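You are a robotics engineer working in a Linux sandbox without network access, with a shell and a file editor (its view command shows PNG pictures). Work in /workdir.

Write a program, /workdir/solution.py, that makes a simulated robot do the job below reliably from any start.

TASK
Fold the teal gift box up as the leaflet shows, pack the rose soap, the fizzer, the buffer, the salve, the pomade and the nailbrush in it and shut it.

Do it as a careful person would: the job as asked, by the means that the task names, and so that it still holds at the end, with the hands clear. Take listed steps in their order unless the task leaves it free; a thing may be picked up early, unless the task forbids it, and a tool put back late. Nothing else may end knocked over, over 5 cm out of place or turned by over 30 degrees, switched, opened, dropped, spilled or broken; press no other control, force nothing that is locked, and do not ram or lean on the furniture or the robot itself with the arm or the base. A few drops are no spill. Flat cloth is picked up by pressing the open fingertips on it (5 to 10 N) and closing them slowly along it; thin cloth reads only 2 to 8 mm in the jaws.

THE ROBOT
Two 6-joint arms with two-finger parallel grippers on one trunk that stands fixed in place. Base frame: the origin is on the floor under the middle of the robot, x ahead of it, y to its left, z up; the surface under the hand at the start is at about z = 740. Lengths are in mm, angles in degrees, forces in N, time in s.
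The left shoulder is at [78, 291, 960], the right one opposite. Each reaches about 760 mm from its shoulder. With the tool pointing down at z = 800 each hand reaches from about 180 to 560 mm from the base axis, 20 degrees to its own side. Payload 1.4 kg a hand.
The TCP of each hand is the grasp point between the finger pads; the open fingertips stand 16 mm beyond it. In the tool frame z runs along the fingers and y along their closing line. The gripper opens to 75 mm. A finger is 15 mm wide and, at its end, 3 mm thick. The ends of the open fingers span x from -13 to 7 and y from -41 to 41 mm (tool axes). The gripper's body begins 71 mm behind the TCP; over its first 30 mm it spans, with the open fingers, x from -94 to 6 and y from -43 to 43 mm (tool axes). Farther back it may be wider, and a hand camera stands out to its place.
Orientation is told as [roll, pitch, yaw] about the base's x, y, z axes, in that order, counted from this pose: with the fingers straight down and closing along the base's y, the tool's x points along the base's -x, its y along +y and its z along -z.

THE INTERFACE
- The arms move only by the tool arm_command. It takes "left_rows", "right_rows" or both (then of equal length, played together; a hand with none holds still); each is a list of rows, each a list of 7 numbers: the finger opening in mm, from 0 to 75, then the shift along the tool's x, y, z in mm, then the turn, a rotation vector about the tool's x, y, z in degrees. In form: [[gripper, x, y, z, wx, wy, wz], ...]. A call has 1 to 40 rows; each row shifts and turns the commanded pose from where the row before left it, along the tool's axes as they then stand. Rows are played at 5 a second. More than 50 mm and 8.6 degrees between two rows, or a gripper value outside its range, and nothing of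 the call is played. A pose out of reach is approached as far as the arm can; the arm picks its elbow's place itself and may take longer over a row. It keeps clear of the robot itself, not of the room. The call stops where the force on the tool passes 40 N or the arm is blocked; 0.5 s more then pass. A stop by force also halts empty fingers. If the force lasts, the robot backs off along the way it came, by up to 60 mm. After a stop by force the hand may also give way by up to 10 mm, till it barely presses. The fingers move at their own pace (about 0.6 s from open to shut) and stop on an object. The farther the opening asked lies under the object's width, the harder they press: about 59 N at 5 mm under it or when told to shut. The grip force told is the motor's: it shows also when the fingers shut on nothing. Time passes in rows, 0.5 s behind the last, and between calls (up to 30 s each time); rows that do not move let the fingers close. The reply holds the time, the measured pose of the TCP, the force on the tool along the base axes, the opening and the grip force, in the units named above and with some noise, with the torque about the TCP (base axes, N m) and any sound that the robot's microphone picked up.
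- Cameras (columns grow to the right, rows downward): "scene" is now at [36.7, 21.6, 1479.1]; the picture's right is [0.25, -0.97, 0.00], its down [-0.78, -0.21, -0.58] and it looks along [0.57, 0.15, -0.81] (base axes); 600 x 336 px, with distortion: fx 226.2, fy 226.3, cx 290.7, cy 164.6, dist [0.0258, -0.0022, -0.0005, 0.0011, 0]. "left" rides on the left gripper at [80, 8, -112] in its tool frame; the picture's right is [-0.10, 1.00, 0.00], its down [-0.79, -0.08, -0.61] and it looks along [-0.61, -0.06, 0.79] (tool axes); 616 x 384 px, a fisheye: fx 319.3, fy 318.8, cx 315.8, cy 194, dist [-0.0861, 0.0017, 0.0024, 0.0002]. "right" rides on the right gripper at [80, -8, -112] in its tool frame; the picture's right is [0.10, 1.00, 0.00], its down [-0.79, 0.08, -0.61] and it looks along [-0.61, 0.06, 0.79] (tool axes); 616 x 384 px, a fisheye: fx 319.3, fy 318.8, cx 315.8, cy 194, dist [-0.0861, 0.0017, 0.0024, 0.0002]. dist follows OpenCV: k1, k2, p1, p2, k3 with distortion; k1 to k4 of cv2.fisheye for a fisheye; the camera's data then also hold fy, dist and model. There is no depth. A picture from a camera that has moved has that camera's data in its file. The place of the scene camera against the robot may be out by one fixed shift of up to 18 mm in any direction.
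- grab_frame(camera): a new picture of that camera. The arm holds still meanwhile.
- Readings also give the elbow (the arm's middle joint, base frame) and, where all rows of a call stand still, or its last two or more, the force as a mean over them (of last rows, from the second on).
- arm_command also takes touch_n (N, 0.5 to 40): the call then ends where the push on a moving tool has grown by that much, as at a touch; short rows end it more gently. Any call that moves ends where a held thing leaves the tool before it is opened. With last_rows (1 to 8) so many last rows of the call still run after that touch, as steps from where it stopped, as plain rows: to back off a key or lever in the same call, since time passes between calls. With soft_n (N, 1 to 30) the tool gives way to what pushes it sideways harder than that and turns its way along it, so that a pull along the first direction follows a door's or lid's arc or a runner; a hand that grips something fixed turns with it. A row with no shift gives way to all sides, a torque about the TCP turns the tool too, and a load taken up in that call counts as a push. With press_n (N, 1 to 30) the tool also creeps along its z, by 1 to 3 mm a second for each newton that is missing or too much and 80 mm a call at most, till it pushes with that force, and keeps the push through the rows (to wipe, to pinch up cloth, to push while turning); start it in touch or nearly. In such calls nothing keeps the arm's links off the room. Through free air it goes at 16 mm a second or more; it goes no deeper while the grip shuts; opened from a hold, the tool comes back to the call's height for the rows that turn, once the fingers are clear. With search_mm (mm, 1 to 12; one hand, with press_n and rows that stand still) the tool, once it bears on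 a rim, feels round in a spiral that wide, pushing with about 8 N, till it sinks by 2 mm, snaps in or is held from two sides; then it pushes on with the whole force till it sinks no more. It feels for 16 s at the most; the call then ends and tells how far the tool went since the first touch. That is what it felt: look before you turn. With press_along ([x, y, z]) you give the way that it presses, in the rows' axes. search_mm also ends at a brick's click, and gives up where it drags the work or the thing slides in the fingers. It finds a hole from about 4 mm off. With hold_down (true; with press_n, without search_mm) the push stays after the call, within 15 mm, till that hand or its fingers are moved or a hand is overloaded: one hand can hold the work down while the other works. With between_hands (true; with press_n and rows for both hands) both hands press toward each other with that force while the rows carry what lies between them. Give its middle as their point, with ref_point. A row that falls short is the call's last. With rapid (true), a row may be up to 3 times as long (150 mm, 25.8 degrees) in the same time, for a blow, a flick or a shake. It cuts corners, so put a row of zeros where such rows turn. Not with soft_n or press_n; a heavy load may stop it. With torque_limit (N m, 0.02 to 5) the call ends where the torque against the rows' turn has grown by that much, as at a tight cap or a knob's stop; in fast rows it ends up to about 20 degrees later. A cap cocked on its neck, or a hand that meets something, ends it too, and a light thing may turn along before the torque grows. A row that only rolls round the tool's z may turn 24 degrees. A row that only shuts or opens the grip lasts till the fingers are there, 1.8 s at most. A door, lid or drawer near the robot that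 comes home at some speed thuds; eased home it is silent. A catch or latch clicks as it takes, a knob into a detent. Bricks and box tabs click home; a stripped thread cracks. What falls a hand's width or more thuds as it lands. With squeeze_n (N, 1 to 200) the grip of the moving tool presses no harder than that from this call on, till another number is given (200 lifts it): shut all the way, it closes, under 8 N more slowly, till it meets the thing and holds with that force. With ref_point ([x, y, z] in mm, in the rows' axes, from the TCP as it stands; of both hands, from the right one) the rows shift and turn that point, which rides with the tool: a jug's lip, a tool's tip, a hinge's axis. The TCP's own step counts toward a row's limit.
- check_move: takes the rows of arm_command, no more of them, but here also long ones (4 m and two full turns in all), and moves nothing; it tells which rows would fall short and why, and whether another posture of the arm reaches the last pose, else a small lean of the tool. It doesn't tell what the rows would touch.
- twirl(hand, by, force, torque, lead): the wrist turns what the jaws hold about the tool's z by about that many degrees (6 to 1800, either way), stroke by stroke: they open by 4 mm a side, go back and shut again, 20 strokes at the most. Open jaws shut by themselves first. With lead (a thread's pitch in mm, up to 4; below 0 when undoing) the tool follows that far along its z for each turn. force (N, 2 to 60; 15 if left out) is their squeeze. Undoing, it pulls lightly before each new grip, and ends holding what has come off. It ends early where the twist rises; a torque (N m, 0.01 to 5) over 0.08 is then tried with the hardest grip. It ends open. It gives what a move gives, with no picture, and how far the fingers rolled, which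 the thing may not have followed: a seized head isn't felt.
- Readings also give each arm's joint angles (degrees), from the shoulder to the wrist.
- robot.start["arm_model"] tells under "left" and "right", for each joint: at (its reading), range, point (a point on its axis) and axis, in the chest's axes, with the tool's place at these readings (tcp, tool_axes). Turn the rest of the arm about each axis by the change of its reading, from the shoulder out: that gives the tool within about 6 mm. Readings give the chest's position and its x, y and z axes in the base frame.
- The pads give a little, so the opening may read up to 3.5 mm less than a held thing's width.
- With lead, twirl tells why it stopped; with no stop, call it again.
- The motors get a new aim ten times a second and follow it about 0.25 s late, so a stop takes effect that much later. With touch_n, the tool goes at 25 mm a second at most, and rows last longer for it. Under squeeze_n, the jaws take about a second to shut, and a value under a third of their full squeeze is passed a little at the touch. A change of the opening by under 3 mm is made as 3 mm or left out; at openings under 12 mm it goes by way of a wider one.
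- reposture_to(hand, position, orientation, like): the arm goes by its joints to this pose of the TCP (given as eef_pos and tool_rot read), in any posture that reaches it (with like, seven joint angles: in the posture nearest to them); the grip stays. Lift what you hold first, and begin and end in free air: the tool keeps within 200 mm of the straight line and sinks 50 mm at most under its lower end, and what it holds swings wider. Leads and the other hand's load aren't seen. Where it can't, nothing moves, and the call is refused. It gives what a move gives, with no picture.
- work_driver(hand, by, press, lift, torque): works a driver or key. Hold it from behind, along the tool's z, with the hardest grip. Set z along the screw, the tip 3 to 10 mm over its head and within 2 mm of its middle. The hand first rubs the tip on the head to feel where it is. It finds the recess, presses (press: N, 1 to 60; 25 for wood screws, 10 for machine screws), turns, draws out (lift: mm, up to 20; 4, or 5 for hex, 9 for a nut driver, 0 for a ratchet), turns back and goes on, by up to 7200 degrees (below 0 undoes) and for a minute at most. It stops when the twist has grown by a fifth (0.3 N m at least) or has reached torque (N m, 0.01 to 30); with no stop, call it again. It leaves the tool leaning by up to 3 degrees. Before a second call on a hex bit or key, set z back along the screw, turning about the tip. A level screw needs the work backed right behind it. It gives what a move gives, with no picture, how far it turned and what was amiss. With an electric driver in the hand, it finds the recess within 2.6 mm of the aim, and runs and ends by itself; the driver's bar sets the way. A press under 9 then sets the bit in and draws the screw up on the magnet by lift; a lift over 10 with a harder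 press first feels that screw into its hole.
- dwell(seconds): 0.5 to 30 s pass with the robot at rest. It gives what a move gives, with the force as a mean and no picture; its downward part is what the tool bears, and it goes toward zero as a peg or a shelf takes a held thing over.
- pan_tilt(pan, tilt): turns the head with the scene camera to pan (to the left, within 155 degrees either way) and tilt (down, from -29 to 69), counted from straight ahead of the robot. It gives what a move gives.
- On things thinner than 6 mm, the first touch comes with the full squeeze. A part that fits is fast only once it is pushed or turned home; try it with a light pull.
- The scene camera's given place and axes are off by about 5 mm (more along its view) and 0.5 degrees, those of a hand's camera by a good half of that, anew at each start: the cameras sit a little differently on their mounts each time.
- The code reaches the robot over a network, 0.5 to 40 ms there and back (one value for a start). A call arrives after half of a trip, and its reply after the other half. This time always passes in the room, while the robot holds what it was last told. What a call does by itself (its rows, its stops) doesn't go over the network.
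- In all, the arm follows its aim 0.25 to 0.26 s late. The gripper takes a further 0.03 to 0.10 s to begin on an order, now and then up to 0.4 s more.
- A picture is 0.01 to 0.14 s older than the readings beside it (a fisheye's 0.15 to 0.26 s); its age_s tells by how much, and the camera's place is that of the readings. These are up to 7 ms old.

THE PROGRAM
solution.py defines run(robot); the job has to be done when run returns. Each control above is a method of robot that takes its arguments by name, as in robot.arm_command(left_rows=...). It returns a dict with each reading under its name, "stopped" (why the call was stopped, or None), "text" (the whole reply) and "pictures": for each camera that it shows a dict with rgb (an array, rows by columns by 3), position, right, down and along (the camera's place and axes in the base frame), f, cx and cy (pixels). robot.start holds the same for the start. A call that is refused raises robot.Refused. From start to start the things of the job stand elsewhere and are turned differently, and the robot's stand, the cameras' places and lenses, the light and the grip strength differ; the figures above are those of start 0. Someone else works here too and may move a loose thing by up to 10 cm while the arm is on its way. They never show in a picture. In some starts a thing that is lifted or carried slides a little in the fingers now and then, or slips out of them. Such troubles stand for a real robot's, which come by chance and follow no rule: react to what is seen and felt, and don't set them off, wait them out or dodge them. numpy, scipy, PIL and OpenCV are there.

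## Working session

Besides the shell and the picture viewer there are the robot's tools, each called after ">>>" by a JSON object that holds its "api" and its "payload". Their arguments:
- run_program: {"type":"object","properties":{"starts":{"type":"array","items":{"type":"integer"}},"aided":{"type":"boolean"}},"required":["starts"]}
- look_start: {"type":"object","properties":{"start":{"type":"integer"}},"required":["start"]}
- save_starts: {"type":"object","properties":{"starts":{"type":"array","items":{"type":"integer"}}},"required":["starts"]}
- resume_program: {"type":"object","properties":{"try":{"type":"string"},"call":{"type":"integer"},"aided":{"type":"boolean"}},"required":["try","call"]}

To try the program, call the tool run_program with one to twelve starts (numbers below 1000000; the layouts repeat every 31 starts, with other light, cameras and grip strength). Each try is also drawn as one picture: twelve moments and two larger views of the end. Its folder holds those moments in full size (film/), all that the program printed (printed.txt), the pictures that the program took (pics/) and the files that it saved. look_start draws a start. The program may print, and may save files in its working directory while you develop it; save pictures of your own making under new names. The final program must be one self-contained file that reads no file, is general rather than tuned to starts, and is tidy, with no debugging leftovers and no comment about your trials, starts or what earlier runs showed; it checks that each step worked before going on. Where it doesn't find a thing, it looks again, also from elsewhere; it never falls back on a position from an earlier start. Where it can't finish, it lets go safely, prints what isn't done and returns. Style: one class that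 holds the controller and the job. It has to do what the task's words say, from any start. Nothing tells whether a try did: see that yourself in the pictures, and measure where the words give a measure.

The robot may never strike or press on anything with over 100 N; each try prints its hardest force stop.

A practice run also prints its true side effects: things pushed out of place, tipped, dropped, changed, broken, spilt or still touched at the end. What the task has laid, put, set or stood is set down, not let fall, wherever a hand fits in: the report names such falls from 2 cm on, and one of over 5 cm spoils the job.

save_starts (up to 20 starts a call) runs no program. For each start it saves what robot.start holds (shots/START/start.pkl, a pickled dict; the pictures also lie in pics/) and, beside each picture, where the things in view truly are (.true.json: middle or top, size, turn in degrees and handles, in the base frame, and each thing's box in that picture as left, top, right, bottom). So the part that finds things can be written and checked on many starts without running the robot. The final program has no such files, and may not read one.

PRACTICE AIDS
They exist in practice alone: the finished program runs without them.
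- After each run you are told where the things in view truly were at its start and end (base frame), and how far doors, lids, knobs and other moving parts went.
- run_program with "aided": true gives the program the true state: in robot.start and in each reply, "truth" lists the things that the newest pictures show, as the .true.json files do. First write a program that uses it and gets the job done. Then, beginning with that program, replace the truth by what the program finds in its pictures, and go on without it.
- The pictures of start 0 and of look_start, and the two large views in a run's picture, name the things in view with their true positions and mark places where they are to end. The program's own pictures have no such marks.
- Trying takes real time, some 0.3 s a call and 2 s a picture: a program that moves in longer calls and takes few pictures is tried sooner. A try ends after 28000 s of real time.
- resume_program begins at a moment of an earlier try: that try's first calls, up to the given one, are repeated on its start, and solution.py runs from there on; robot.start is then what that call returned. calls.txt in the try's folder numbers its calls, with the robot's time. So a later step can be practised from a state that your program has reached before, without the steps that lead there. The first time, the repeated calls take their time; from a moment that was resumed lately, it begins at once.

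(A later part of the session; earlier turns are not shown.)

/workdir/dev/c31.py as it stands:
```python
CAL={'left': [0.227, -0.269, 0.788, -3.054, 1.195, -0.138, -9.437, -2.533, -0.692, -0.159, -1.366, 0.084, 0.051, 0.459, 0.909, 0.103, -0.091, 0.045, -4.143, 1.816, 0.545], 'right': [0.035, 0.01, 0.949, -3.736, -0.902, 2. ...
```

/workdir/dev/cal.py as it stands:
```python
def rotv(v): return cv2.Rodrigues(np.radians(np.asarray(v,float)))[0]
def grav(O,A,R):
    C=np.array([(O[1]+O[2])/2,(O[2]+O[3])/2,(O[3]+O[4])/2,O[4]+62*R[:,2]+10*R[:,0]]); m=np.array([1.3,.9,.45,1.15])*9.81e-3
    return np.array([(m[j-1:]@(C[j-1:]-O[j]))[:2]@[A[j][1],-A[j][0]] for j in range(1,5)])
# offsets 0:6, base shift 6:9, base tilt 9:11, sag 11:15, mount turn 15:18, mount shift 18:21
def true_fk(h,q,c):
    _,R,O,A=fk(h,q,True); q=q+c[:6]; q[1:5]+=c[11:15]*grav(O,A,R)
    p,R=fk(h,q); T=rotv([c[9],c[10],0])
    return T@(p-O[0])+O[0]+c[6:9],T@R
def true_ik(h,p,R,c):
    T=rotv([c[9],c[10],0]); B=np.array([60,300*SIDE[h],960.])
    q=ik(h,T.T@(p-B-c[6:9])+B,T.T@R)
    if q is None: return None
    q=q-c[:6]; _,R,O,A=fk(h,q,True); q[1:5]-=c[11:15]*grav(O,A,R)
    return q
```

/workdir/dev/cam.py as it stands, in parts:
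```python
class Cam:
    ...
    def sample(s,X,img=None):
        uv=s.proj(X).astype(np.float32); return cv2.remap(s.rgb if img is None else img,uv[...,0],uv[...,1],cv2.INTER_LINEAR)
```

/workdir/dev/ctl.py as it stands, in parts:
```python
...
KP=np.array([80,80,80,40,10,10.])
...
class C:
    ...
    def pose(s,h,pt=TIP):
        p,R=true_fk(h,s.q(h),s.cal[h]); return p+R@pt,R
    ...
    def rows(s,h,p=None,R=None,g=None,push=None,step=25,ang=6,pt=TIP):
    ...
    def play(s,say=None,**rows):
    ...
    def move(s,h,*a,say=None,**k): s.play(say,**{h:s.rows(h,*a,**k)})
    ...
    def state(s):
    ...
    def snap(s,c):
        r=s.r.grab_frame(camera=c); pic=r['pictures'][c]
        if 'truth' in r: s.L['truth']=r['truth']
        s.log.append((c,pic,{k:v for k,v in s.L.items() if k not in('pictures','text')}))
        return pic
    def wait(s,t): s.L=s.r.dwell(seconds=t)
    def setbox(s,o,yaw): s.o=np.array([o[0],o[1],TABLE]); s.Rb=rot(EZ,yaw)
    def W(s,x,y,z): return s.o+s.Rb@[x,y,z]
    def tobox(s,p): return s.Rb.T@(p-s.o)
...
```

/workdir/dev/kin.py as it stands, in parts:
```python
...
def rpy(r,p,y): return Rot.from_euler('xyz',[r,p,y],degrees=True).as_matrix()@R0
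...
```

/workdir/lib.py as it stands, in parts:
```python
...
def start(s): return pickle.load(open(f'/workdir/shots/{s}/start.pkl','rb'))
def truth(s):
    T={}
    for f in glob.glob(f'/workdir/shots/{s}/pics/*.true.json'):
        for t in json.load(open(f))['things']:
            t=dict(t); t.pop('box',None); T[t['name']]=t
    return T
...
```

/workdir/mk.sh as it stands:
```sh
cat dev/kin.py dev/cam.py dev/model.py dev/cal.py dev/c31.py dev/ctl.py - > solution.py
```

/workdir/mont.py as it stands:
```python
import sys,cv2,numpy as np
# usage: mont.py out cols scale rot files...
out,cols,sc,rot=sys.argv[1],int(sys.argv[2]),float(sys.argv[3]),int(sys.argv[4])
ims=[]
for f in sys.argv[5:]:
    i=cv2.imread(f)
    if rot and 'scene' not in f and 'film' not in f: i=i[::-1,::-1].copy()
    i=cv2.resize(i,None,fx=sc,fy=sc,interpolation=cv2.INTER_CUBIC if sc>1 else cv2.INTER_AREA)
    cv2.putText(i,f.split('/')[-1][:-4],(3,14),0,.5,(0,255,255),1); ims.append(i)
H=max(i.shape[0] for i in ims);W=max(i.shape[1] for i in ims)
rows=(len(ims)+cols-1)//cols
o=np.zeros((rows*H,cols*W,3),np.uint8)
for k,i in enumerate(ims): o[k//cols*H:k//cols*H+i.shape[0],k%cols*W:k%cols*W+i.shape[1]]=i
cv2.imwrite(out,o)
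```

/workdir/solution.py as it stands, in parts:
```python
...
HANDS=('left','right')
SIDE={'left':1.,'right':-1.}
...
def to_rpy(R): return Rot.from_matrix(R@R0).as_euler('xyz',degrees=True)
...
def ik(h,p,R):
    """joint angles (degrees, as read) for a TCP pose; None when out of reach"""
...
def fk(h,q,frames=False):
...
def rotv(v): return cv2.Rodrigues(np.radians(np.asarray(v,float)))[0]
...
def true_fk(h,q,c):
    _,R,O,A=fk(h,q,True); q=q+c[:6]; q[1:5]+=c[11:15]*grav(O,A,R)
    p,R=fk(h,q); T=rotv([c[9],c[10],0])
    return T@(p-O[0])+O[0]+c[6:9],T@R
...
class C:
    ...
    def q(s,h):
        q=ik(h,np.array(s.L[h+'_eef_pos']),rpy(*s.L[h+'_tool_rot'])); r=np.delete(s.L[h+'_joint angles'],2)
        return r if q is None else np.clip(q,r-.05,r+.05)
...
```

>>> {"api": "run_program", "payload": {"starts": [31], "aided": true}}

```text
start 31: the program ran to its end; ended at 54 s after 40 calls; force stops 0; side effects: gift is still touched; picture: runs/006_start31/film.png
truly, at the start (base frame, mm): teal gift box middle [359.0, 27.0, 741.0], turned -3.0 degrees; rose soap middle [613.0, -288.0, 750.0], turned -164.0 degrees; teal gift box inside top [359.0, 28.0, 743.0], turned -3.0 degrees; fizzer middle [375.0, -283.0, 750.0], turned 110.0 degrees; buffer middle [538.0, 491.0, 750.0], turned -153.0 degrees; salve middle [450.0, -396.0, 749.0], turned -7.0 degrees; pomade middle [365.0, 473.0, 749.0], turned -169.0 degrees; nailbrush middle [549.0, 362.0, 750.0], turned -120.0 degrees; teal gift box lid flap middle [375.0, 330.0, 741.0], turned to 0.0 degrees (shut 90.0, open 0.0); teal gift box left lid wing middle [260.0, 243.0, 741.0], turned to 0.0 degrees (shut 90.0, open 0.0); teal gift box lid middle [370.0, 234.0, 741.0], turned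 to 0.0 degrees (shut 90.0, open 0.0); teal gift box inner wall middle [351.0, -135.0, 741.0], turned to -0.0 degrees (shut 90.0, open 0.0); teal gift box wall top middle [352.0, -107.0, 741.0], turned to -0.0 degrees (shut 90.0, open 0.0); teal gift box left back ear middle [244.0, 139.0, 741.0], turned to 0.0 degrees (shut 90.0, open 0.0); teal gift box right lid wing middle [481.0, 231.0, 741.0], turned to 0.0 degrees (shut 90.0, open 0.0); teal gift box front wall middle [354.0, -79.0, 741.0], turned to -0.0 degrees (shut 90.0, open 0.0)
truly, at the end (base frame, mm): teal gift box middle [359.0, 27.0, 741.0], turned -3.0 degrees; rose soap middle [613.0, -288.0, 750.0], turned -164.0 degrees; teal gift box inside top [359.0, 28.0, 743.0], turned -3.0 degrees; buffer middle [538.0, 491.0, 750.0], turned -153.0 degrees; salve middle [450.0, -396.0, 749.0], turned -7.0 degrees; pomade middle [365.0, 473.0, 749.0], turned -169.0 degrees; nailbrush middle [549.0, 362.0, 750.0], turned -120.0 degrees; teal gift box back wall middle [365.0, 133.0, 741.0], turned to 0.0 degrees (shut 90.0, open 0.0); teal gift box lid flap middle [375.0, 330.0, 741.0], turned to -0.0 degrees (shut 90.0, open 0.0); teal gift box left back ear middle [244.0, 139.0, 742.0], turned to 0.0 degrees (shut 90.0, open 0.0); teal gift box left side middle [238.0, 33.0, 742.0], turned to 0.0 degrees (shut 90.0, open 0.0); teal gift box right back ear middle [486.0, 126.0, 741.0], turned to 0.0 degrees (shut 90.0, open 0.0); teal gift box right side middle [480.0, 20.0, 741.0], turned to 0.0 degrees (shut 90.0, open 0.0); teal gift box lid middle [370.0, 234.0, 742.0], turned to -0.0 degrees (shut 90.0, open 0.0); teal gift box front wall middle [354.0, -80.0, 741.0], turned to -0.0 degrees (shut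 90.0, open 0.0); teal gift box right lid wing middle [481.0, 231.0, 742.0], turned to -0.0 degrees (shut 90.0, open 0.0)
truly, parts that move: teal gift box lid flap turns from 90 (shut) to 0 (open) degrees: 0 at the start, 0 to 0 on the way, -0 at the end; teal gift box left lid wing turns from 90 (shut) to 0 (open) degrees: 0 at the start, 0 to 0 on the way, 0 at the end; teal gift box lid turns from 90 (shut) to 0 (open) degrees: 0 at the start, 0 to 0 on the way, -0 at the end; teal gift box inner wall turns from 90 (shut) to 0 (open) degrees: -0 at the start, -0 to -0 on the way, -0 at the end; teal gift box wall top turns from 90 (shut) to 0 (open) degrees: -0 at the start, -0 to -0 on the way, -0 at the end; teal gift box left back ear turns from 90 (shut) to 0 (open) degrees: 0 at the start, 0 to 0 on the way, 0 at the end; teal gift box right lid wing turns from 90 (shut) to 0 (open) degrees: 0 at the start, 0 to 0 on the way, -0 at the end; teal gift box front wall turns from 90 (shut) to 0 (open) degrees: -0 at the start, -0 to -0 on the way, -0 at the end
6.3  0.5] box=359,27,741 y-3 t0
7 near r tip [-1.6 59.4 11.5] err [-1.6 -0.6 -0.5] F [ 0.3 -0.6  2. ] 
8 settled r tip [-0.5 60.1 11.2] err [-0.5  0.1 -0.8] F [-2.8 -5.2  1.7] 
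9 z8 r tip [ 0.5 61.1 10. ] err [0.5 1.1 1.9] F [2.5 1.2 1.4] 
9 z5 r tip [-1.3 59.7  5.1] err [-1.3 -0.3  0.1] F [1.5 0.7 1. ] 
10 z3 r tip [-1.6 59.2  4.3] err [-1.6 -0.8  1.3] F [-0.  -1.2  2.1] 
11 z1 r tip [-1.6 59.2  4.3] err [-1.6 -0.8  3.3] F [ 0.2 -0.9  2.7] 
12 f2 r tip [-1.4 59.1  4.3] err [-1.4 -0.8  1.3] F [-0.  -1.   2.5] 
    dq [-0.19, -1.1, -0.32, -0.25, -0.27, -0.37] tau [-0.25, -1.06, -0.39, 0.12, 0.05, -0.03]
13 f5 r tip [-1.7 59.3  4.2] err [-1.6 -0.6  1.2] F [1.7 1.6 4.4] 
    dq [-0.12, -2.11, -0.84, -0.32, -0.16, -0.37] tau [-0.21, -2.48, -1.82, -0.57, 0.08, -0.04]
14 f10 r tip [-2.3 58.6  3.5] err [-2.2 -1.2  0.5] F [-1.2 -2.4  9.3] 
    dq [-0.06, -3.78, -1.56, -0.44, 0.03, -0.14] tau [-0.16, -3.79, -1.35, 0.58, 0.07, -0.05]
15 f15 r tip [-2.5 58.1  3. ] err [-2.4 -1.7  0. ] F [-1.5 -2.4 14.4] 
    dq [-0.02, -5.33, -2.59, -0.3, 0.18, -0.17] tau [-0.05, -6.24, -2.62, 0.47, -0.0, -0.03]
16 f20 r tip [-2.7 57.5  2.4] err [-2.6 -2.3 -0.6] F [-0.8 -1.8 20.4] 
    dq [-0.07, -6.89, -3.56, -0.23, 0.11, -0.17] tau [-0.2, -9.18, -4.33, 0.24, 0.09, -0.02]
17 f12 r tip [-2.  58.   2.6] err [-1.8 -1.7 -0.4] F [-0.5 -0.1 13.6] 
    dq [-0.12, -4.16, -2.26, -0.18, 0.02, -0.21] tau [0.15, -6.37, -3.26, -0.12, -0.05, 0.03]
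25 down l tip [  1.5 339.7  -0.2] err [ 1.6  1.7 -1.2] F [-2.  -0.2  4.9] 
26 in l tip [  1.2 328.9   0.7] err [ 1.3  1.4 -0.4] F [ 3.6  3.7 -0.8] 
27 press l tip [  3.4 322.1   1.3] err [ 3.5 -5.4  0.3] F [-0.4  2.9 -0.3] 
28 arc5 l tip [  2.6 322.    1.4] err [ 2.7 -5.4 -3.2] F [-0.4  3.1 -0.6] 
29 arc10 l tip [ -1.6 313.5   7.2] err [ -1.6 -13.4  -0.9] F [ 1.4  1.1 -0.8] 
30 arc20 l tip [ -4.6 309.2  13.8] err [ -4.5 -15.8  -1.2] F [-0.4  0.7 -1.7] 
31 arc30 l tip [ -3.9 307.1  19.2] err [ -3.8 -14.8  -2.3] F [ 3.9  3.5 -1.2] 
32 arc40 l tip [ -3.6 304.9  23.7] err [ -3.5 -13.   -3.7] F [ 2.5  0.8 -1.4] 
34 arc50 l tip [ -5.7 301.5  28.9] err [ -5.7 -11.3  -3.6] F [ 3.6  2.8 -1.8] 
35 arc60 l tip [ -5.6 298.6  31.9] err [-5.5 -8.4 -4.7] F [ 3.5  1.9 -2.1] 
37 off l tip [ -0.6 329.7  68.4] err [-0.6 -0.3 -1.6] F [ 0.3 -1.3 -3.2] 
42 wait l tip [ -0.6 329.6  68.4] err [-0.5 -0.4 -1.6] F [ 0.3 -0.8 -2.3] 
48 wait l tip [ -0.6 329.6  68.4] err [-0.5 -0.4 -1.6] F [-0.1 -0.1 -1.2] 
54 wait l tip [ -0.6 329.6  68.4] err [-0.5 -0.4 -1.6] F [-0.1 -0.3 -2.4]
```

```bash
cd /workdir && cat > last.sh <<'E'
# last.sh cols scale sel(sed expr) [rundir]
D=${4:-$(ls -d runs/* | tail -1)}
python3 mont.py v/a.png $1 $2 1 $(ls $D/pics/*.png | grep -v '/000_' | sort -V | sed -n "$3")
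E
sh last.sh 2 1 '2,5p'
```

```text
(no output)
```

View /workdir/v/a.png

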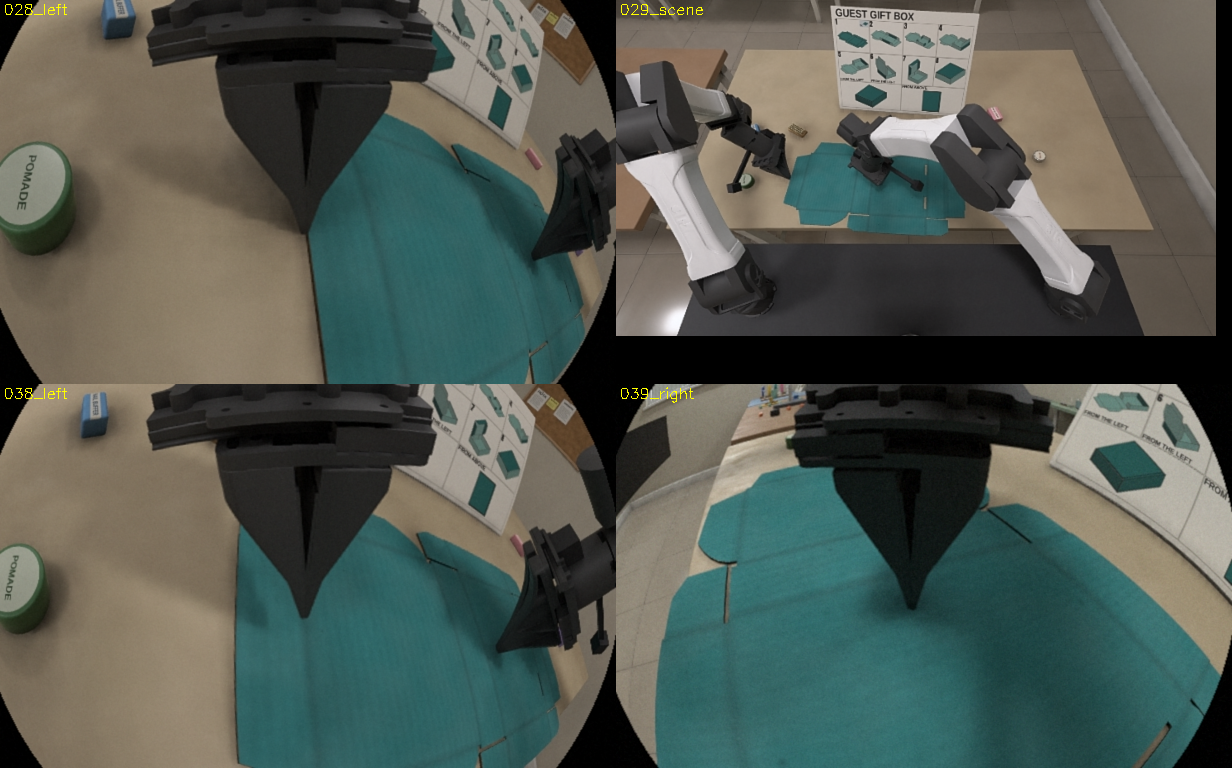

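```bash
cd /workdir && sh mk.sh <<'E'
def run(robot):
    c=C(robot,CAL); c.setbox((359.3,26.8),-3.0); Rb=c.Rb
    c.move('right',c.W(0,60,60),Rb@rpy(0,-15,60),g=0)
    c.move('right',c.W(0,60,3),step=8); c.move('right',push=(0,0,-15))
    h='left'
    V=[('flat0',rpy(0,0,0),0,(0,-3,16)),('flat10',rpy(-10,0,0),0,(0,-3,16)),
       ('in8',rpy(-8,0,0),60,(0,30,16)),('in20',rpy(-20,0,0),60,(0,30,16)),('in35',rpy(-35,0,0),60,(0,30,16)),('in50',rpy(-50,0,0),60,(0,30,16)),
       ('str0',rpy(0,0,90),0,(6,0,16)),('str-10',rpy(0,-10,90),0,(6,0,16)),('sl0',rpy(0,0,-60),0,(-6,0,16))]
    for name,R,g,pt in V:
        pt=np.array(pt,float); R=Rb@R
        def tell(w): print('  ',name,w,c.tobox(c.pose(h,pt)[0]),c.L[h+'_force'],c.state())
        c.move(h,c.W(0,335,40),R,g=g,pt=pt)
        if name=='flat0': c.snap('left')
        c.move(h,c.W(0,335,6),step=8,pt=pt)
        c.move(h,c.W(0,335,0),push=(0,0,-2),step=3,pt=pt); tell('down')
        c.play(left=c.rows(h,c.W(0,325,0),push=(0,-1,-2),step=3,pt=pt)+c.rows(h,push=(0,-6,-2))); tell('press')
        c.move(h,c.W(0,325,8),push=(0,-5,0),step=2,pt=pt); tell('up8')
        c.move(h,c.W(0,324,15),push=(0,-5,0),step=2,pt=pt); tell('up15')
        if name in('in20','in50'): c.snap('left')
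        c.move(h,c.W(0,335,25),push=(0,0,0),step=5,pt=pt); tell('off')
E
```

```text
(no output)
```

>>> {"api": "run_program", "payload": {"starts": [31], "aided": true}}

```text
start 31: the program ran to its end; ended at 101 s after 69 calls; force stops 0; side effects: gift is still touched; picture: runs/007_start31/film.png
truly, at the start (base frame, mm): teal gift box middle [359.0, 27.0, 741.0], turned -3.0 degrees; rose soap middle [613.0, -288.0, 750.0], turned -164.0 degrees; teal gift box inside top [359.0, 28.0, 743.0], turned -3.0 degrees; fizzer middle [375.0, -283.0, 750.0], turned 110.0 degrees; buffer middle [538.0, 491.0, 750.0], turned -153.0 degrees; salve middle [450.0, -396.0, 749.0], turned -7.0 degrees; pomade middle [365.0, 473.0, 749.0], turned -169.0 degrees; nailbrush middle [549.0, 362.0, 750.0], turned -120.0 degrees; teal gift box lid flap middle [375.0, 330.0, 741.0], turned to 0.0 degrees (shut 90.0, open 0.0); teal gift box left lid wing middle [260.0, 243.0, 741.0], turned to 0.0 degrees (shut 90.0, open 0.0); teal gift box lid middle [370.0, 234.0, 741.0], turned to 0.0 degrees (shut 90.0, open 0.0); teal gift box inner wall middle [351.0, -135.0, 741.0], turned to -0.0 degrees (shut 90.0, open 0.0); teal gift box wall top middle [352.0, -107.0, 741.0], turned to -0.0 degrees (shut 90.0, open 0.0); teal gift box left back ear middle [244.0, 139.0, 741.0], turned to 0.0 degrees (shut 90.0, open 0.0); teal gift box right lid wing middle [481.0, 231.0, 741.0], turned to 0.0 degrees (shut 90.0, open 0.0); teal gift box front wall middle [354.0, -79.0, 741.0], turned to -0.0 degrees (shut 90.0, open 0.0)
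truly, at the end (base frame, mm): teal gift box middle [360.0, 26.0, 741.0], turned -3.0 degrees; rose soap middle [613.0, -288.0, 750.0], turned -164.0 degrees; teal gift box inside top [360.0, 27.0, 743.0], turned -3.0 degrees; fizzer middle [375.0, -283.0, 750.0], turned 110.0 degrees; buffer middle [538.0, 491.0, 750.0], turned -153.0 degrees; salve middle [450.0, -396.0, 749.0], turned -7.0 degrees; pomade middle [365.0, 473.0, 749.0], turned -169.0 degrees; nailbrush middle [549.0, 362.0, 750.0], turned -120.0 degrees; teal gift box lid flap middle [377.0, 329.0, 742.0], turned to -0.0 degrees (shut 90.0, open 0.0); teal gift box back wall middle [366.0, 132.0, 741.0], turned to 0.0 degrees (shut 90.0, open 0.0); teal gift box left back ear middle [245.0, 138.0, 742.0], turned to 0.0 degrees (shut 90.0, open 0.0); teal gift box left side middle [239.0, 33.0, 742.0], turned to 0.0 degrees (shut 90.0, open 0.0); teal gift box right back ear middle [486.0, 124.0, 742.0], turned to 0.0 degrees (shut 90.0, open 0.0); teal gift box right side middle [481.0, 19.0, 742.0], turned to 0.0 degrees (shut 90.0, open 0.0); teal gift box lid middle [371.0, 233.0, 742.0], turned to 0.0 degrees (shut 90.0, open 0.0); teal gift box front wall middle [354.0, -80.0, 742.0], turned to 0.0 degrees (shut 90.0, open 0.0)
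truly, parts that move: teal gift box lid flap turns from 90 (shut) to 0 (open) degrees: 0 at the start, 0 to 0.2 on the way, -0 at the end; teal gift box left lid wing turns from 90 (shut) to 0 (open) degrees: 0 at the start, 0 to 0.3 on the way, 0.2 at the end; teal gift box lid turns from 90 (shut) to 0 (open) degrees: 0 at the start, 0 to 2.1 on the way, 0 at the end; teal gift box inner wall turns from 90 (shut) to 0 (open) degrees: -0 at the start, -0 to -0 on the way, -0 at the end; teal gift box wall top turns from 90 (shut) to 0 (open) degrees: -0 at the start, -0 to -0 on the way, -0 at the end; teal gift box left back ear turns from 90 (shut) to 0 (open) degrees: 0 at the start, 0 to 0 on the way, 0 at the end; teal gift box right lid wing turns from 90 (shut) to 0 (open) degrees: 0 at the start, 0 to 0.2 on the way, 0.2 at the end; teal gift box front wall turns from 90 (shut) to 0 (open) degrees: -0 at the start, -0 to -0 on the way, 0 at the end
d=2
   flat0 off [  0.5 334.3  24.1] [-1.8, -1.1, -1.6] back wall=0 lid=-0
   flat10 down [ -4.  335.5  -0.3] [1.7, -0.4, 4.6] 
   flat10 press [ -0.8 318.8   0.5] [-2.6, 4.7, 2.9] 
   flat10 up8 [ -0.3 319.    5.6] [-0.5, 4.5, -1.6] box=359,26,741 y-3 t0 back wall=0 lid=1
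   flat10 up15 [ -0.7 318.8  13. ] [-1.1, 3.4, -1.7] back wall=2 lid=2
   flat10 off [ -0.3 333.9  24.4] [-1.4, -0.6, -2.1] back wall=0 lid=-0
   in8 down [ -3.8 334.9  -0.4] [0.5, 0.0, 3.1] 
   in8 press [ -2.7 325.3  -0.6] [1.2, 7.2, 4.2] box=359,27,741 y-3 t0
   in8 up8 [ -2.5 320.1   5. ] [-0.2, 4.1, -2.1] box=359,26,741 y-3 t0 back wall=0 lid=1
   in8 up15 [ -2.2 320.1  13.2] [-0.5, 4.9, -2.5] back wall=2 lid=2
   in8 off [ -0.5 336.7  24.3] [-3.2, -1.5, -1.9] back wall=0 lid=-0
   in20 down [ -2.7 335.5   0.1] [-4.2, -2.8, 4.3] box=360,26,741 y-3 t0
   in20 press [ -0.3 320.1   0.7] [3.4, 6.1, 1.9] 
   in20 up8 [ -0.8 320.1   4.9] [-1.9, 3.8, -2.6] lid=1
   in20 up15 [ -0.7 319.8  13.7] [-0.9, 4.3, -2.3] back wall=2 lid=2
   in20 off [  0.2 335.1  24.7] [0.0, -1.8, -1.3] back wall=0 lid=0
   in35 down [ -2.6 335.4   0.8] [-2.0, -1.6, 5.6] 
   in35 press [  0.6 320.    1.3] [1.0, 6.5, 1.8] 
   in35 up8 [  1.3 307.4   9.3] [4.9, 2.8, -2.9] 
   in35 up15 [  1.9 305.1  18.1] [4.3, 3.9, -1.9] 
   in35 off [ -0.4 335.   24.9] [-1.0, -0.8, -1.9] 
   in50 down [  0.2 336.3   1.4] [-0.2, -1.0, 3.5] 
   in50 press [  2.1 320.6   2. ] [1.8, 5.6, 0.7] 
   in50 up8 [  1.9 319.5   4.5] [1.1, 4.1, -1.7] 
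   in50 up15 [  0.1 308.1  16.8] [2.4, 2.8, -1.4] 
   in50 off [ -0.1 335.6  25.4] [-1.0, -2.2, -1.7] 
   str0 down [ -3.  334.8  -0.7] [2.0, 1.8, 5.5] 
   str0 press [ -1.2 320.8   0. ] [3.1, 6.3, 3.3] 
   str0 up8 [ -1.5 320.6   5.2] [0.2, 3.5, -2.0] back wall=0 lid=1
   str0 up15 [  0.9 303.8  15.6] [0.0, 0.0, -1.9] back wall=0 lid=-0
   str0 off [  0.9 336.6  24.3] [-1.9, -1.6, -1.3] 
   str-10 down [ -3.9 334.2  -0.7] [-1.4, 0.1, 5.6] 
   str-10 press [ -0.5 320.7  -0.1] [1.4, 6.8, 3.1] 
   str-10 up8 [ -0.9 320.7   5.7] [-1.3, 2.9, -2.8] back wall=1 lid=1
   str-10 up15 [ -0.6 320.4  13.6] [-0.9, 4.4, -2.3] back wall=2 lid=2
   str-10 off [  0.3 336.2  23.7] [0.9, -0.4, -2.8] back wall=0 lid=0
   sl0 down [ -1.6 333.4  -1. ] [-1.7, 0.5, 6.0] 
   sl0 press [ -1.  326.7  -1. ] [0.8, 5.8, 4.6] 
   sl0 up8 [ -0.3 321.3   5.6] [3.3, 4.6, -4.4] back wall=1 lid=1
   sl0 up15 [ -1.1 320.9  13. ] [-0.2, 5.1, -1.5] back wall=2 lid=2
   sl0 off [  0.9 334.5  23.9] [-1.0, -1.2, -2.1] back wall=0 lid=0
```

```bash
cd /workdir && sh mk.sh <<'E'
def run(robot):
    c=C(robot,CAL); c.setbox((359.3,26.8),-3.0); Rb=c.Rb
    c.move('left',c.W(-20,65,60),Rb@rpy(0,-25,-70),g=0)
    c.move('left',c.W(-20,65,3),step=8); c.move('left',push=(0,0,-15))
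    h='right'; pt=np.array([0,3,16.]); R=Rb@rpy(5,-5,90)
    def tell(w): print('  ',w,c.tobox(c.pose(h,pt)[0]),Rb.T@c.L[h+'_force'],c.state())
    def arc(a,r,t): a=np.radians(a); return c.W(96.5+r*np.cos(a)+t*np.sin(a),-30,1.5+r*np.sin(a)-t*np.cos(a))
    R=Rb@rpy(5,0,90)
    c.move(h,c.W(155,-30,60),R,g=0,pt=pt)
    c.move(h,c.W(155,-30,6),step=8,pt=pt); c.snap(h)
    c.move(h,c.W(155,-30,0),push=(0,0,-2),step=3,pt=pt); tell('down')
    c.play(right=c.rows(h,c.W(146,-30,0),push=(-1,0,-1.5),step=3,pt=pt)+c.rows(h,push=(-6,0,-1.5))); tell('press'); c.snap(h)
    for a in (5,10,20,30,40,50,60):
        u=np.array([np.cos(np.radians(a)),0,np.sin(np.radians(a))])
        c.move(h,arc(a,49,1),push=-5*Rb@u,step=2,pt=pt); tell('arc%d'%a)
    c.snap('left');c.snap(h)
    c.move(h,c.W(160,-30,50),push=(0,0,0),step=8,pt=pt); tell('off')
    for i in range(3): c.wait(5); tell('wait')
    c.snap(h)
E
```

```text
(no output)
```

>>> {"api": "run_program", "payload": {"starts": [31], "aided": true}}

```text
start 31: the program crashed; ended at 8 s after 3 calls; force stops 0; side effects: gift is still touched; picture: runs/008_start31/film.png
truly, at the start (base frame, mm): teal gift box middle [359.0, 27.0, 741.0], turned -3.0 degrees; rose soap middle [613.0, -288.0, 750.0], turned -164.0 degrees; teal gift box inside top [359.0, 28.0, 743.0], turned -3.0 degrees; fizzer middle [375.0, -283.0, 750.0], turned 110.0 degrees; buffer middle [538.0, 491.0, 750.0], turned -153.0 degrees; salve middle [450.0, -396.0, 749.0], turned -7.0 degrees; pomade middle [365.0, 473.0, 749.0], turned -169.0 degrees; nailbrush middle [549.0, 362.0, 750.0], turned -120.0 degrees; teal gift box lid flap middle [375.0, 330.0, 741.0], turned to 0.0 degrees (shut 90.0, open 0.0); teal gift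 box left lid wing middle [260.0, 243.0, 741.0], turned to 0.0 degrees (shut 90.0, open 0.0); teal gift box lid middle [370.0, 234.0, 741.0], turned to 0.0 degrees (shut 90.0, open 0.0); teal gift box inner wall middle [351.0, -135.0, 741.0], turned to -0.0 degrees (shut 90.0, open 0.0); teal gift box wall top middle [352.0, -107.0, 741.0], turned to -0.0 degrees (shut 90.0, open 0.0); teal gift box left back ear middle [244.0, 139.0, 741.0], turned to 0.0 degrees (shut 90.0, open 0.0); teal gift box right lid wing middle [481.0, 231.0, 741.0], turned to 0.0 degrees (shut 90.0, open 0.0); teal gift box front wall middle [354.0, -79.0, 741.0], turned to -0.0 degrees (shut 90.0, open 0.0)
truly, at the end (base frame, mm): teal gift box middle [359.0, 27.0, 741.0], turned -3.0 degrees; rose soap middle [613.0, -288.0, 750.0], turned -164.0 degrees; teal gift box inside top [360.0, 28.0, 743.0], turned -3.0 degrees; fizzer middle [375.0, -283.0, 750.0], turned 110.0 degrees; buffer middle [538.0, 491.0, 750.0], turned -153.0 degrees; salve middle [450.0, -396.0, 749.0], turned -7.0 degrees; pomade middle [365.0, 473.0, 749.0], turned -169.0 degrees; nailbrush middle [549.0, 362.0, 750.0], turned -120.0 degrees; teal gift box back wall middle [365.0, 133.0, 741.0], turned to 0.0 degrees (shut 90.0, open 0.0); teal gift box left back ear middle [244.0, 139.0, 741.0], turned to 0.0 degrees (shut 90.0, open 0.0); teal gift box left side middle [238.0, 33.0, 741.0], turned to 0.0 degrees (shut 90.0, open 0.0); teal gift box lid middle [370.0, 234.0, 742.0], turned to -0.0 degrees (shut 90.0, open 0.0); teal gift box right back ear middle [486.0, 126.0, 741.0], turned to 0.0 degrees (shut 90.0, open 0.0); teal gift box left lid wing middle [260.0, 243.0, 742.0], turned to 0.0 degrees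 (shut 90.0, open 0.0); teal gift box right side middle [480.0, 20.0, 742.0], turned to 0.0 degrees (shut 90.0, open 0.0); teal gift box front wall middle [354.0, -80.0, 742.0], turned to -0.0 degrees (shut 90.0, open 0.0)
truly, parts that move: teal gift box lid flap turns from 90 (shut) to 0 (open) degrees: 0 at the start, 0 to 0 on the way, 0 at the end; teal gift box left lid wing turns from 90 (shut) to 0 (open) degrees: 0 at the start, 0 to 0 on the way, 0 at the end; teal gift box lid turns from 90 (shut) to 0 (open) degrees: 0 at the start, 0 to 0 on the way, -0 at the end; teal gift box inner wall turns from 90 (shut) to 0 (open) degrees: -0 at the start, -0 to -0 on the way, -0 at the end; teal gift box wall top turns from 90 (shut) to 0 (open) degrees: -0 at the start, -0 to -0 on the way, -0 at the end; teal gift box left back ear turns from 90 (shut) to 0 (open) degrees: 0 at the start, 0 to 0 on the way, 0 at the end; teal gift box right lid wing turns from 90 (shut) to 0 (open) degrees: 0 at the start, 0 to 0 on the way, 0 at the end; teal gift box front wall turns from 90 (shut) to 0 (open) degrees: -0 at the start, -0 to -0 on the way, -0 at the end
Traceback (most recent call last):
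  File "solution.py", line 209, in run
    c.move(h,c.W(155,-30,60),R,g=0,pt=pt)
    ~~~~~~^^^^^^^^^^^^^^^^^^^^^^^^^^^^^^^
  File "solution.py", line 175, in move
    def move(s,h,*a,say=None,**k): s.play(say,**{h:s.rows(h,*a,**k)})
                                                   ~~~~~~^^^^^^^^^^
  File "solution.py", line 159, in rows
    if q is None or (q<LO).any() or (q>HI).any(): raise RuntimeError(f'unreachable {h} {p} {to_rpy(R)} t={t} {q}')
                                                  ^^^^^^^^^^^^^^^^^^^^^^^^^^^^^^^^^^^^^^^^^^^^^^^^^^^^^^^^^^^^^^^^
RuntimeError: unreachable right [512.5 -11.3 800. ] [ 5.  0. 87.] t=0.8095238095238095 [ 28.6  67.7  29.6  88.2  87.6 -43.8]
```

```bash
cd /workdir
python3 - <<'E'
from lib import *
S=3.5
Y,X=np.meshgrid(np.arange(600,-600,-S),np.arange(860,150,-S)); G=np.stack([X,Y,X*0+740],-1)
ims=[]
for s in range(31):
    c=Cam(start(s)['pictures']['scene']); c.p=c.p+[4,0,-13]; im=c.sample(G)[...,::-1].copy()
    for x in range(200,860,100): cv2.line(im,(0,int((860-x)/S)),(10,int((860-x)/S)),(0,0,255)); cv2.line(im,(168,int((860-x)/S)),(174,int((860-x)/S)),(0,0,255))
    T=truth(s)
    for k,t in T.items():
        if not k.startswith('teal'): cv2.circle(im,(int((600-t['centre'][1])/S),int((860-t['centre'][0])/S)),8,(0,255,255),1)
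    for y in (300,-300): cv2.circle(im,(int((600-y)/S),int(800/S)),int(500/S),(255,255,0),1)
    cv2.putText(im,str(s),(12,16),0,.6,(0,255,255),2); ims.append(im)
ims+=[ims[0]*0]*4
cv2.imwrite('v/a.png',np.vstack([np.hstack(ims[i*5:i*5+5]) for i in range(7)]))
E
```

```text
(no output)
```

View /workdir/v/a.png

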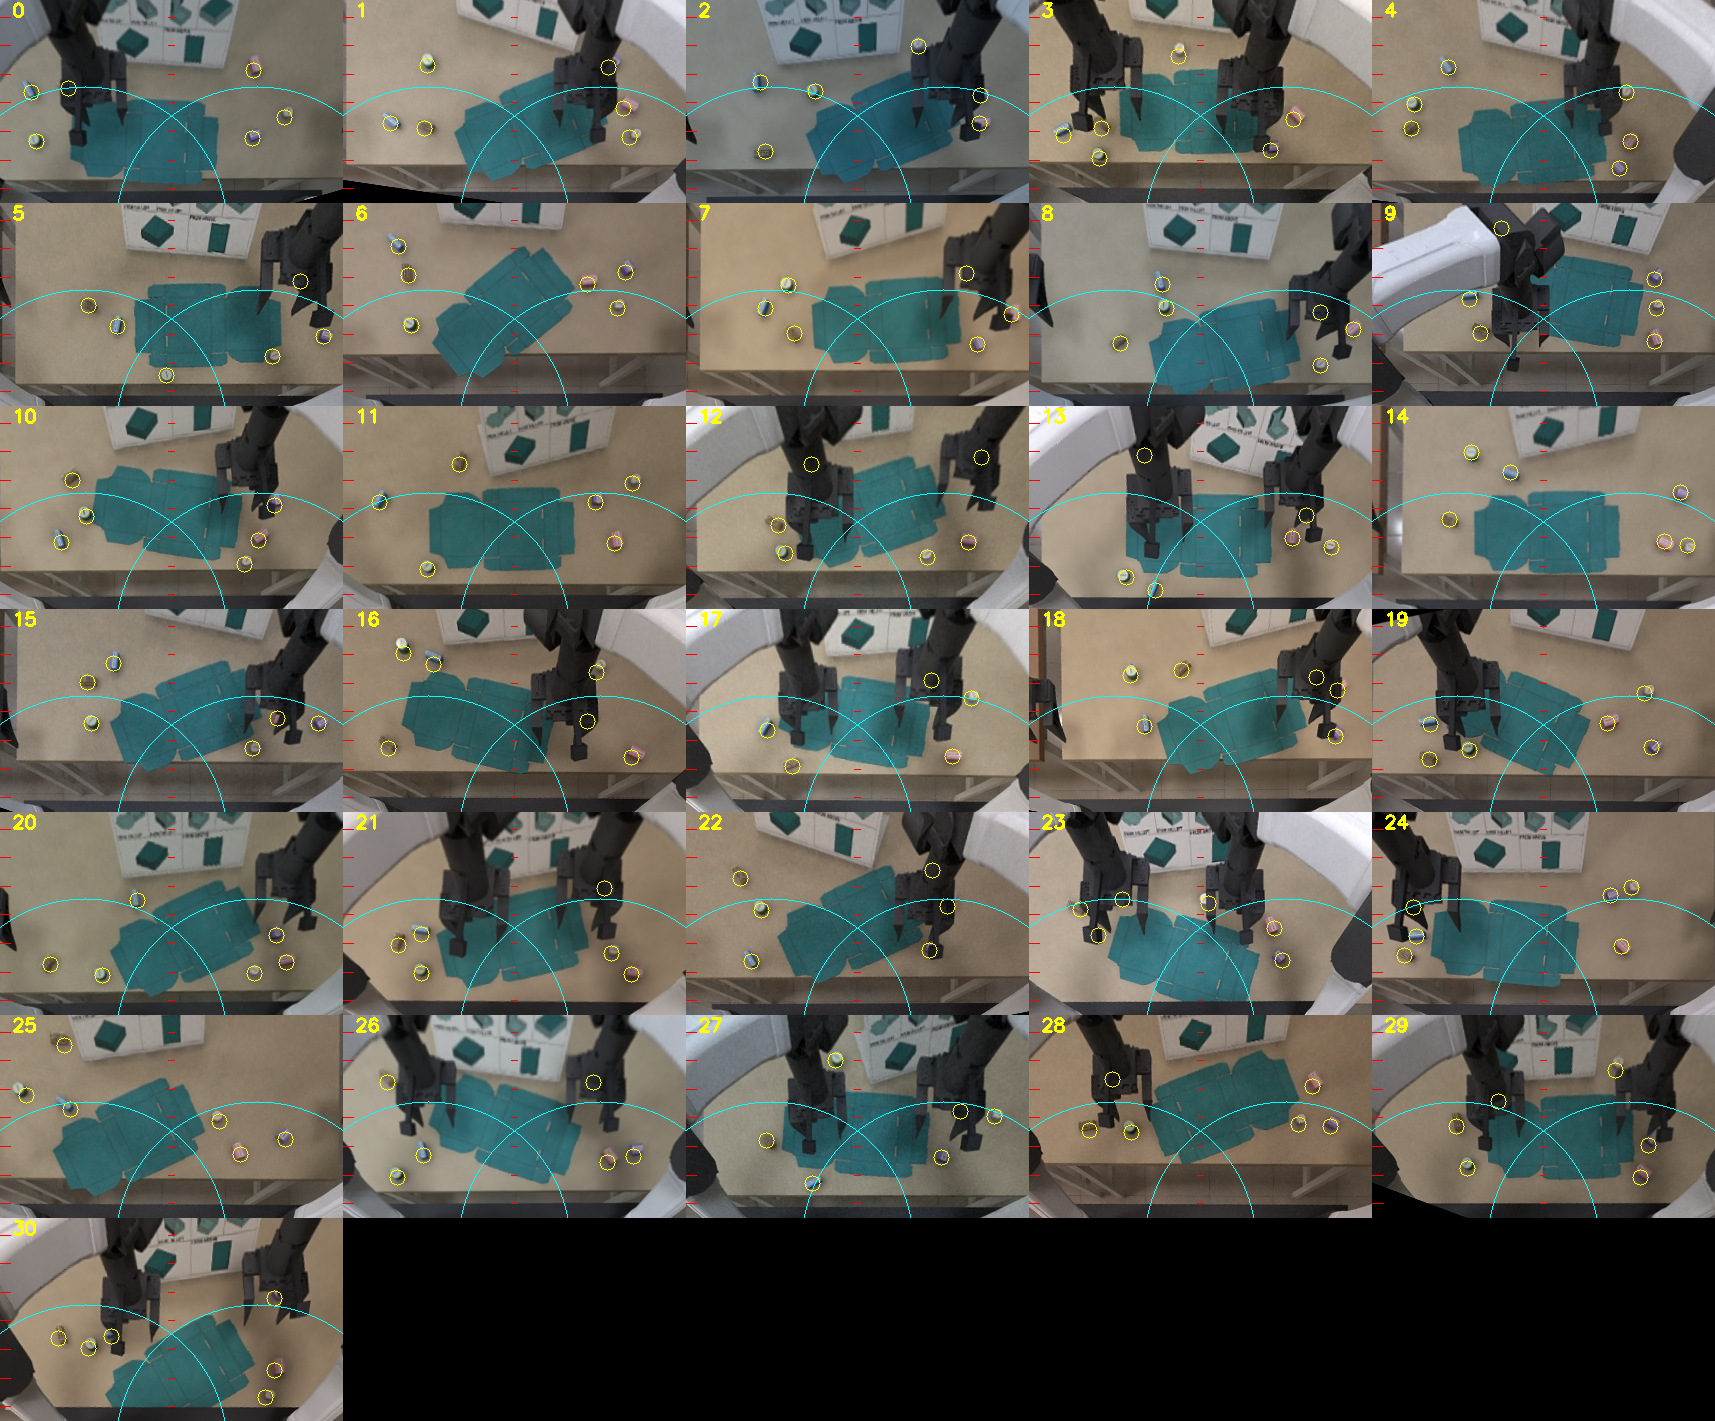

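```bash
cd /workdir
cat > mock.py <<'E'
import sys,runpy,io,contextlib
from lib import *
from scipy.spatial import cKDTree
def body(h,p,R,g):
    """spheres (centre, radius) of the hand and forearm"""
    S=[]
    for s in (-1,1):
        for z in np.arange(14,-70,-7.):
            t=16-z; w=3+.15*t if t<30 else 7.5+.45*(t-30)
            for x in np.linspace(7,-5-.69*t,2+int(t/15)): S+= [(x,s*(g/2+1),z,1),(x,s*(g/2+w-1),z,1)]
    nf=len(S)
    for x in np.linspace(-86,-2,6):
        for y in np.linspace(-35,35,5):
            for z in (-79,-93): S.append((x,y,z,9))
    for z in range(-110,-170,-14): S.append((-44,0,z,31))
    for x in range(0,80,12): S.append((x,8*SIDE[h],-127,7))
    S.append((88,8*SIDE[h],-122,20))
    S=np.array(S); C=S[:,:3]@R.T+p; r=list(S[:,3]); q=ik(h,p,R); E=[]
    if q is not None:
        _,_,O,A=fk(h,q,True); o=A[4]*SIDE[h]
        E=[(O[4]+o*50,33),(O[3],42),((O[3]+O[4])/2+o*30,30)]+[(O[3]+(O[2]-O[3])*t,36) for t in np.linspace(.1,1,10)]
    return np.vstack([C]+[e[0] for e in E]),np.array(r+[e[1] for e in E]),nf
class Mock:
    class Refused(Exception): pass
    def __init__(s,st,cal):
        s.start=start(st); s.L=dict(s.start); s.L['text']='time'; s.n=0; s.cal=cal; s.msg=[]
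        s.T={h:(np.array(s.L[h+'_eef_pos']),rpy(*s.L[h+'_tool_rot'])) for h in HANDS}
    def arm_command(s,left_rows=None,right_rows=None,**k):
        rows={h:r for h,r in (('left',left_rows),('right',right_rows)) if r}; s.n+=1; w={}
        for i in range(len(left_rows or right_rows)):
            for h,r in rows.items():
                r=r[i]; assert np.linalg.norm(r[1:4])<50 and np.linalg.norm(r[4:])<8.6,r
                p,R=s.T[h]; p=p+R@r[1:4]; R=R@rotv(r[4:]); s.T[h]=p,R; q=ik(h,p,R)
                s.L.update({h+'_eef_pos':list(p),h+'_tool_rot':list(to_rpy(R)),h+'_joint angles':list(np.insert(q,2,0)),h+'_opening':r[0]})
                m=min((q-[-148,-88,20,-88,2,-118]).min(),([148,118,150,88,178,118]-q).min())
                if m<4: w[h+' q']=q.round()
            B={h:body(h,*true_fk(h,ik(h,*s.T[h]),np.array(s.cal[h])),s.L[h+'_opening']) for h in HANDS}
            a,b=B['left'],B['right']; D=np.linalg.norm(a[0][:,None]-b[0],axis=2)-a[1][:,None]-b[1]
            if D.min()<20: w['hands']=round(min(w.get('hands',99),D.min()))
            for h,(C,r,nf) in B.items():
                z=(C[nf:,2]-r[nf:]).min()-740
                if z<25: w[h+' table']=round(min(z,w.get(h+' table',99)))
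            s.L['time']+=.2
        if w:
            f=sys._getframe(); ln=[]
            while f:
                if f.f_code.co_filename=='solution.py': ln.append(f.f_lineno)
                f=f.f_back
            s.msg.append(f'call {s.n} {w} '+open('solution.py').read().split('\n')[ln[-1]-1].strip()[:70])
        return dict(s.L)
    def grab_frame(s,camera): s.n+=1; return {'pictures':s.start['pictures']}
    def dwell(s,seconds): s.n+=1; return dict(s.L)
    def pan_tilt(s,**k): s.n+=1; return dict(s.L)
if __name__=='__main__':
    g=runpy.run_path('solution.py'); m=Mock(31,g['CAL'])
    try:
        with contextlib.redirect_stdout(io.StringIO()): g['run'](m)
    except RuntimeError as e:
        import traceback; print('FAIL',e,traceback.extract_tb(e.__traceback__)[1].line)
    print('\n'.join(m.msg[:25])); print('calls',m.n)
E
sh mk.sh <<'E'
def run(robot):
    c=C(robot,CAL); c.setbox((359.3,26.8),-3.0); Rb=c.Rb
    c.move('left',c.W(-10,70,60),Rb@rpy(0,-25,-70),g=0)
    c.move('left',c.W(-10,70,3),step=8); c.move('left',push=(0,0,-15))
    h='right'; pt=np.array([0,-3,16.]); Y=-55
    def tell(w): print('  ',w,c.tobox(c.pose(h,pt)[0]),Rb.T@c.L[h+'_force'],c.state())
    def arc(a,r,t): a=np.radians(a); return c.W(96.5+r*np.cos(a)+t*np.sin(a),Y,1.5+r*np.sin(a)-t*np.cos(a))
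    R=Rb@rpy(0,0,-75)
    c.move(h,c.W(155,Y,50),R,g=0,pt=pt)
    c.move(h,c.W(155,Y,6),step=8,pt=pt); c.snap(h)
    c.move(h,c.W(155,Y,0),push=(0,0,-2),step=3,pt=pt); tell('down')
    c.play(right=c.rows(h,c.W(146,Y,0),push=(-1,0,-1.5),step=3,pt=pt)+c.rows(h,push=(-6,0,-1.5))); tell('press'); c.snap(h)
    for a in (5,10,20,30,40,50,60):
        u=np.array([np.cos(np.radians(a)),0,np.sin(np.radians(a))])
        c.move(h,arc(a,48,1),push=-5*Rb@u,step=2,pt=pt); tell('arc%d'%a)
    c.snap('left');c.snap(h)
    c.move(h,c.W(155,Y,50),push=(0,0,0),step=8,pt=pt); tell('off')
    for i in range(3): c.wait(5); tell('wait')
    c.snap(h)
E
python3 mock.py
```

```text
calls 23
```

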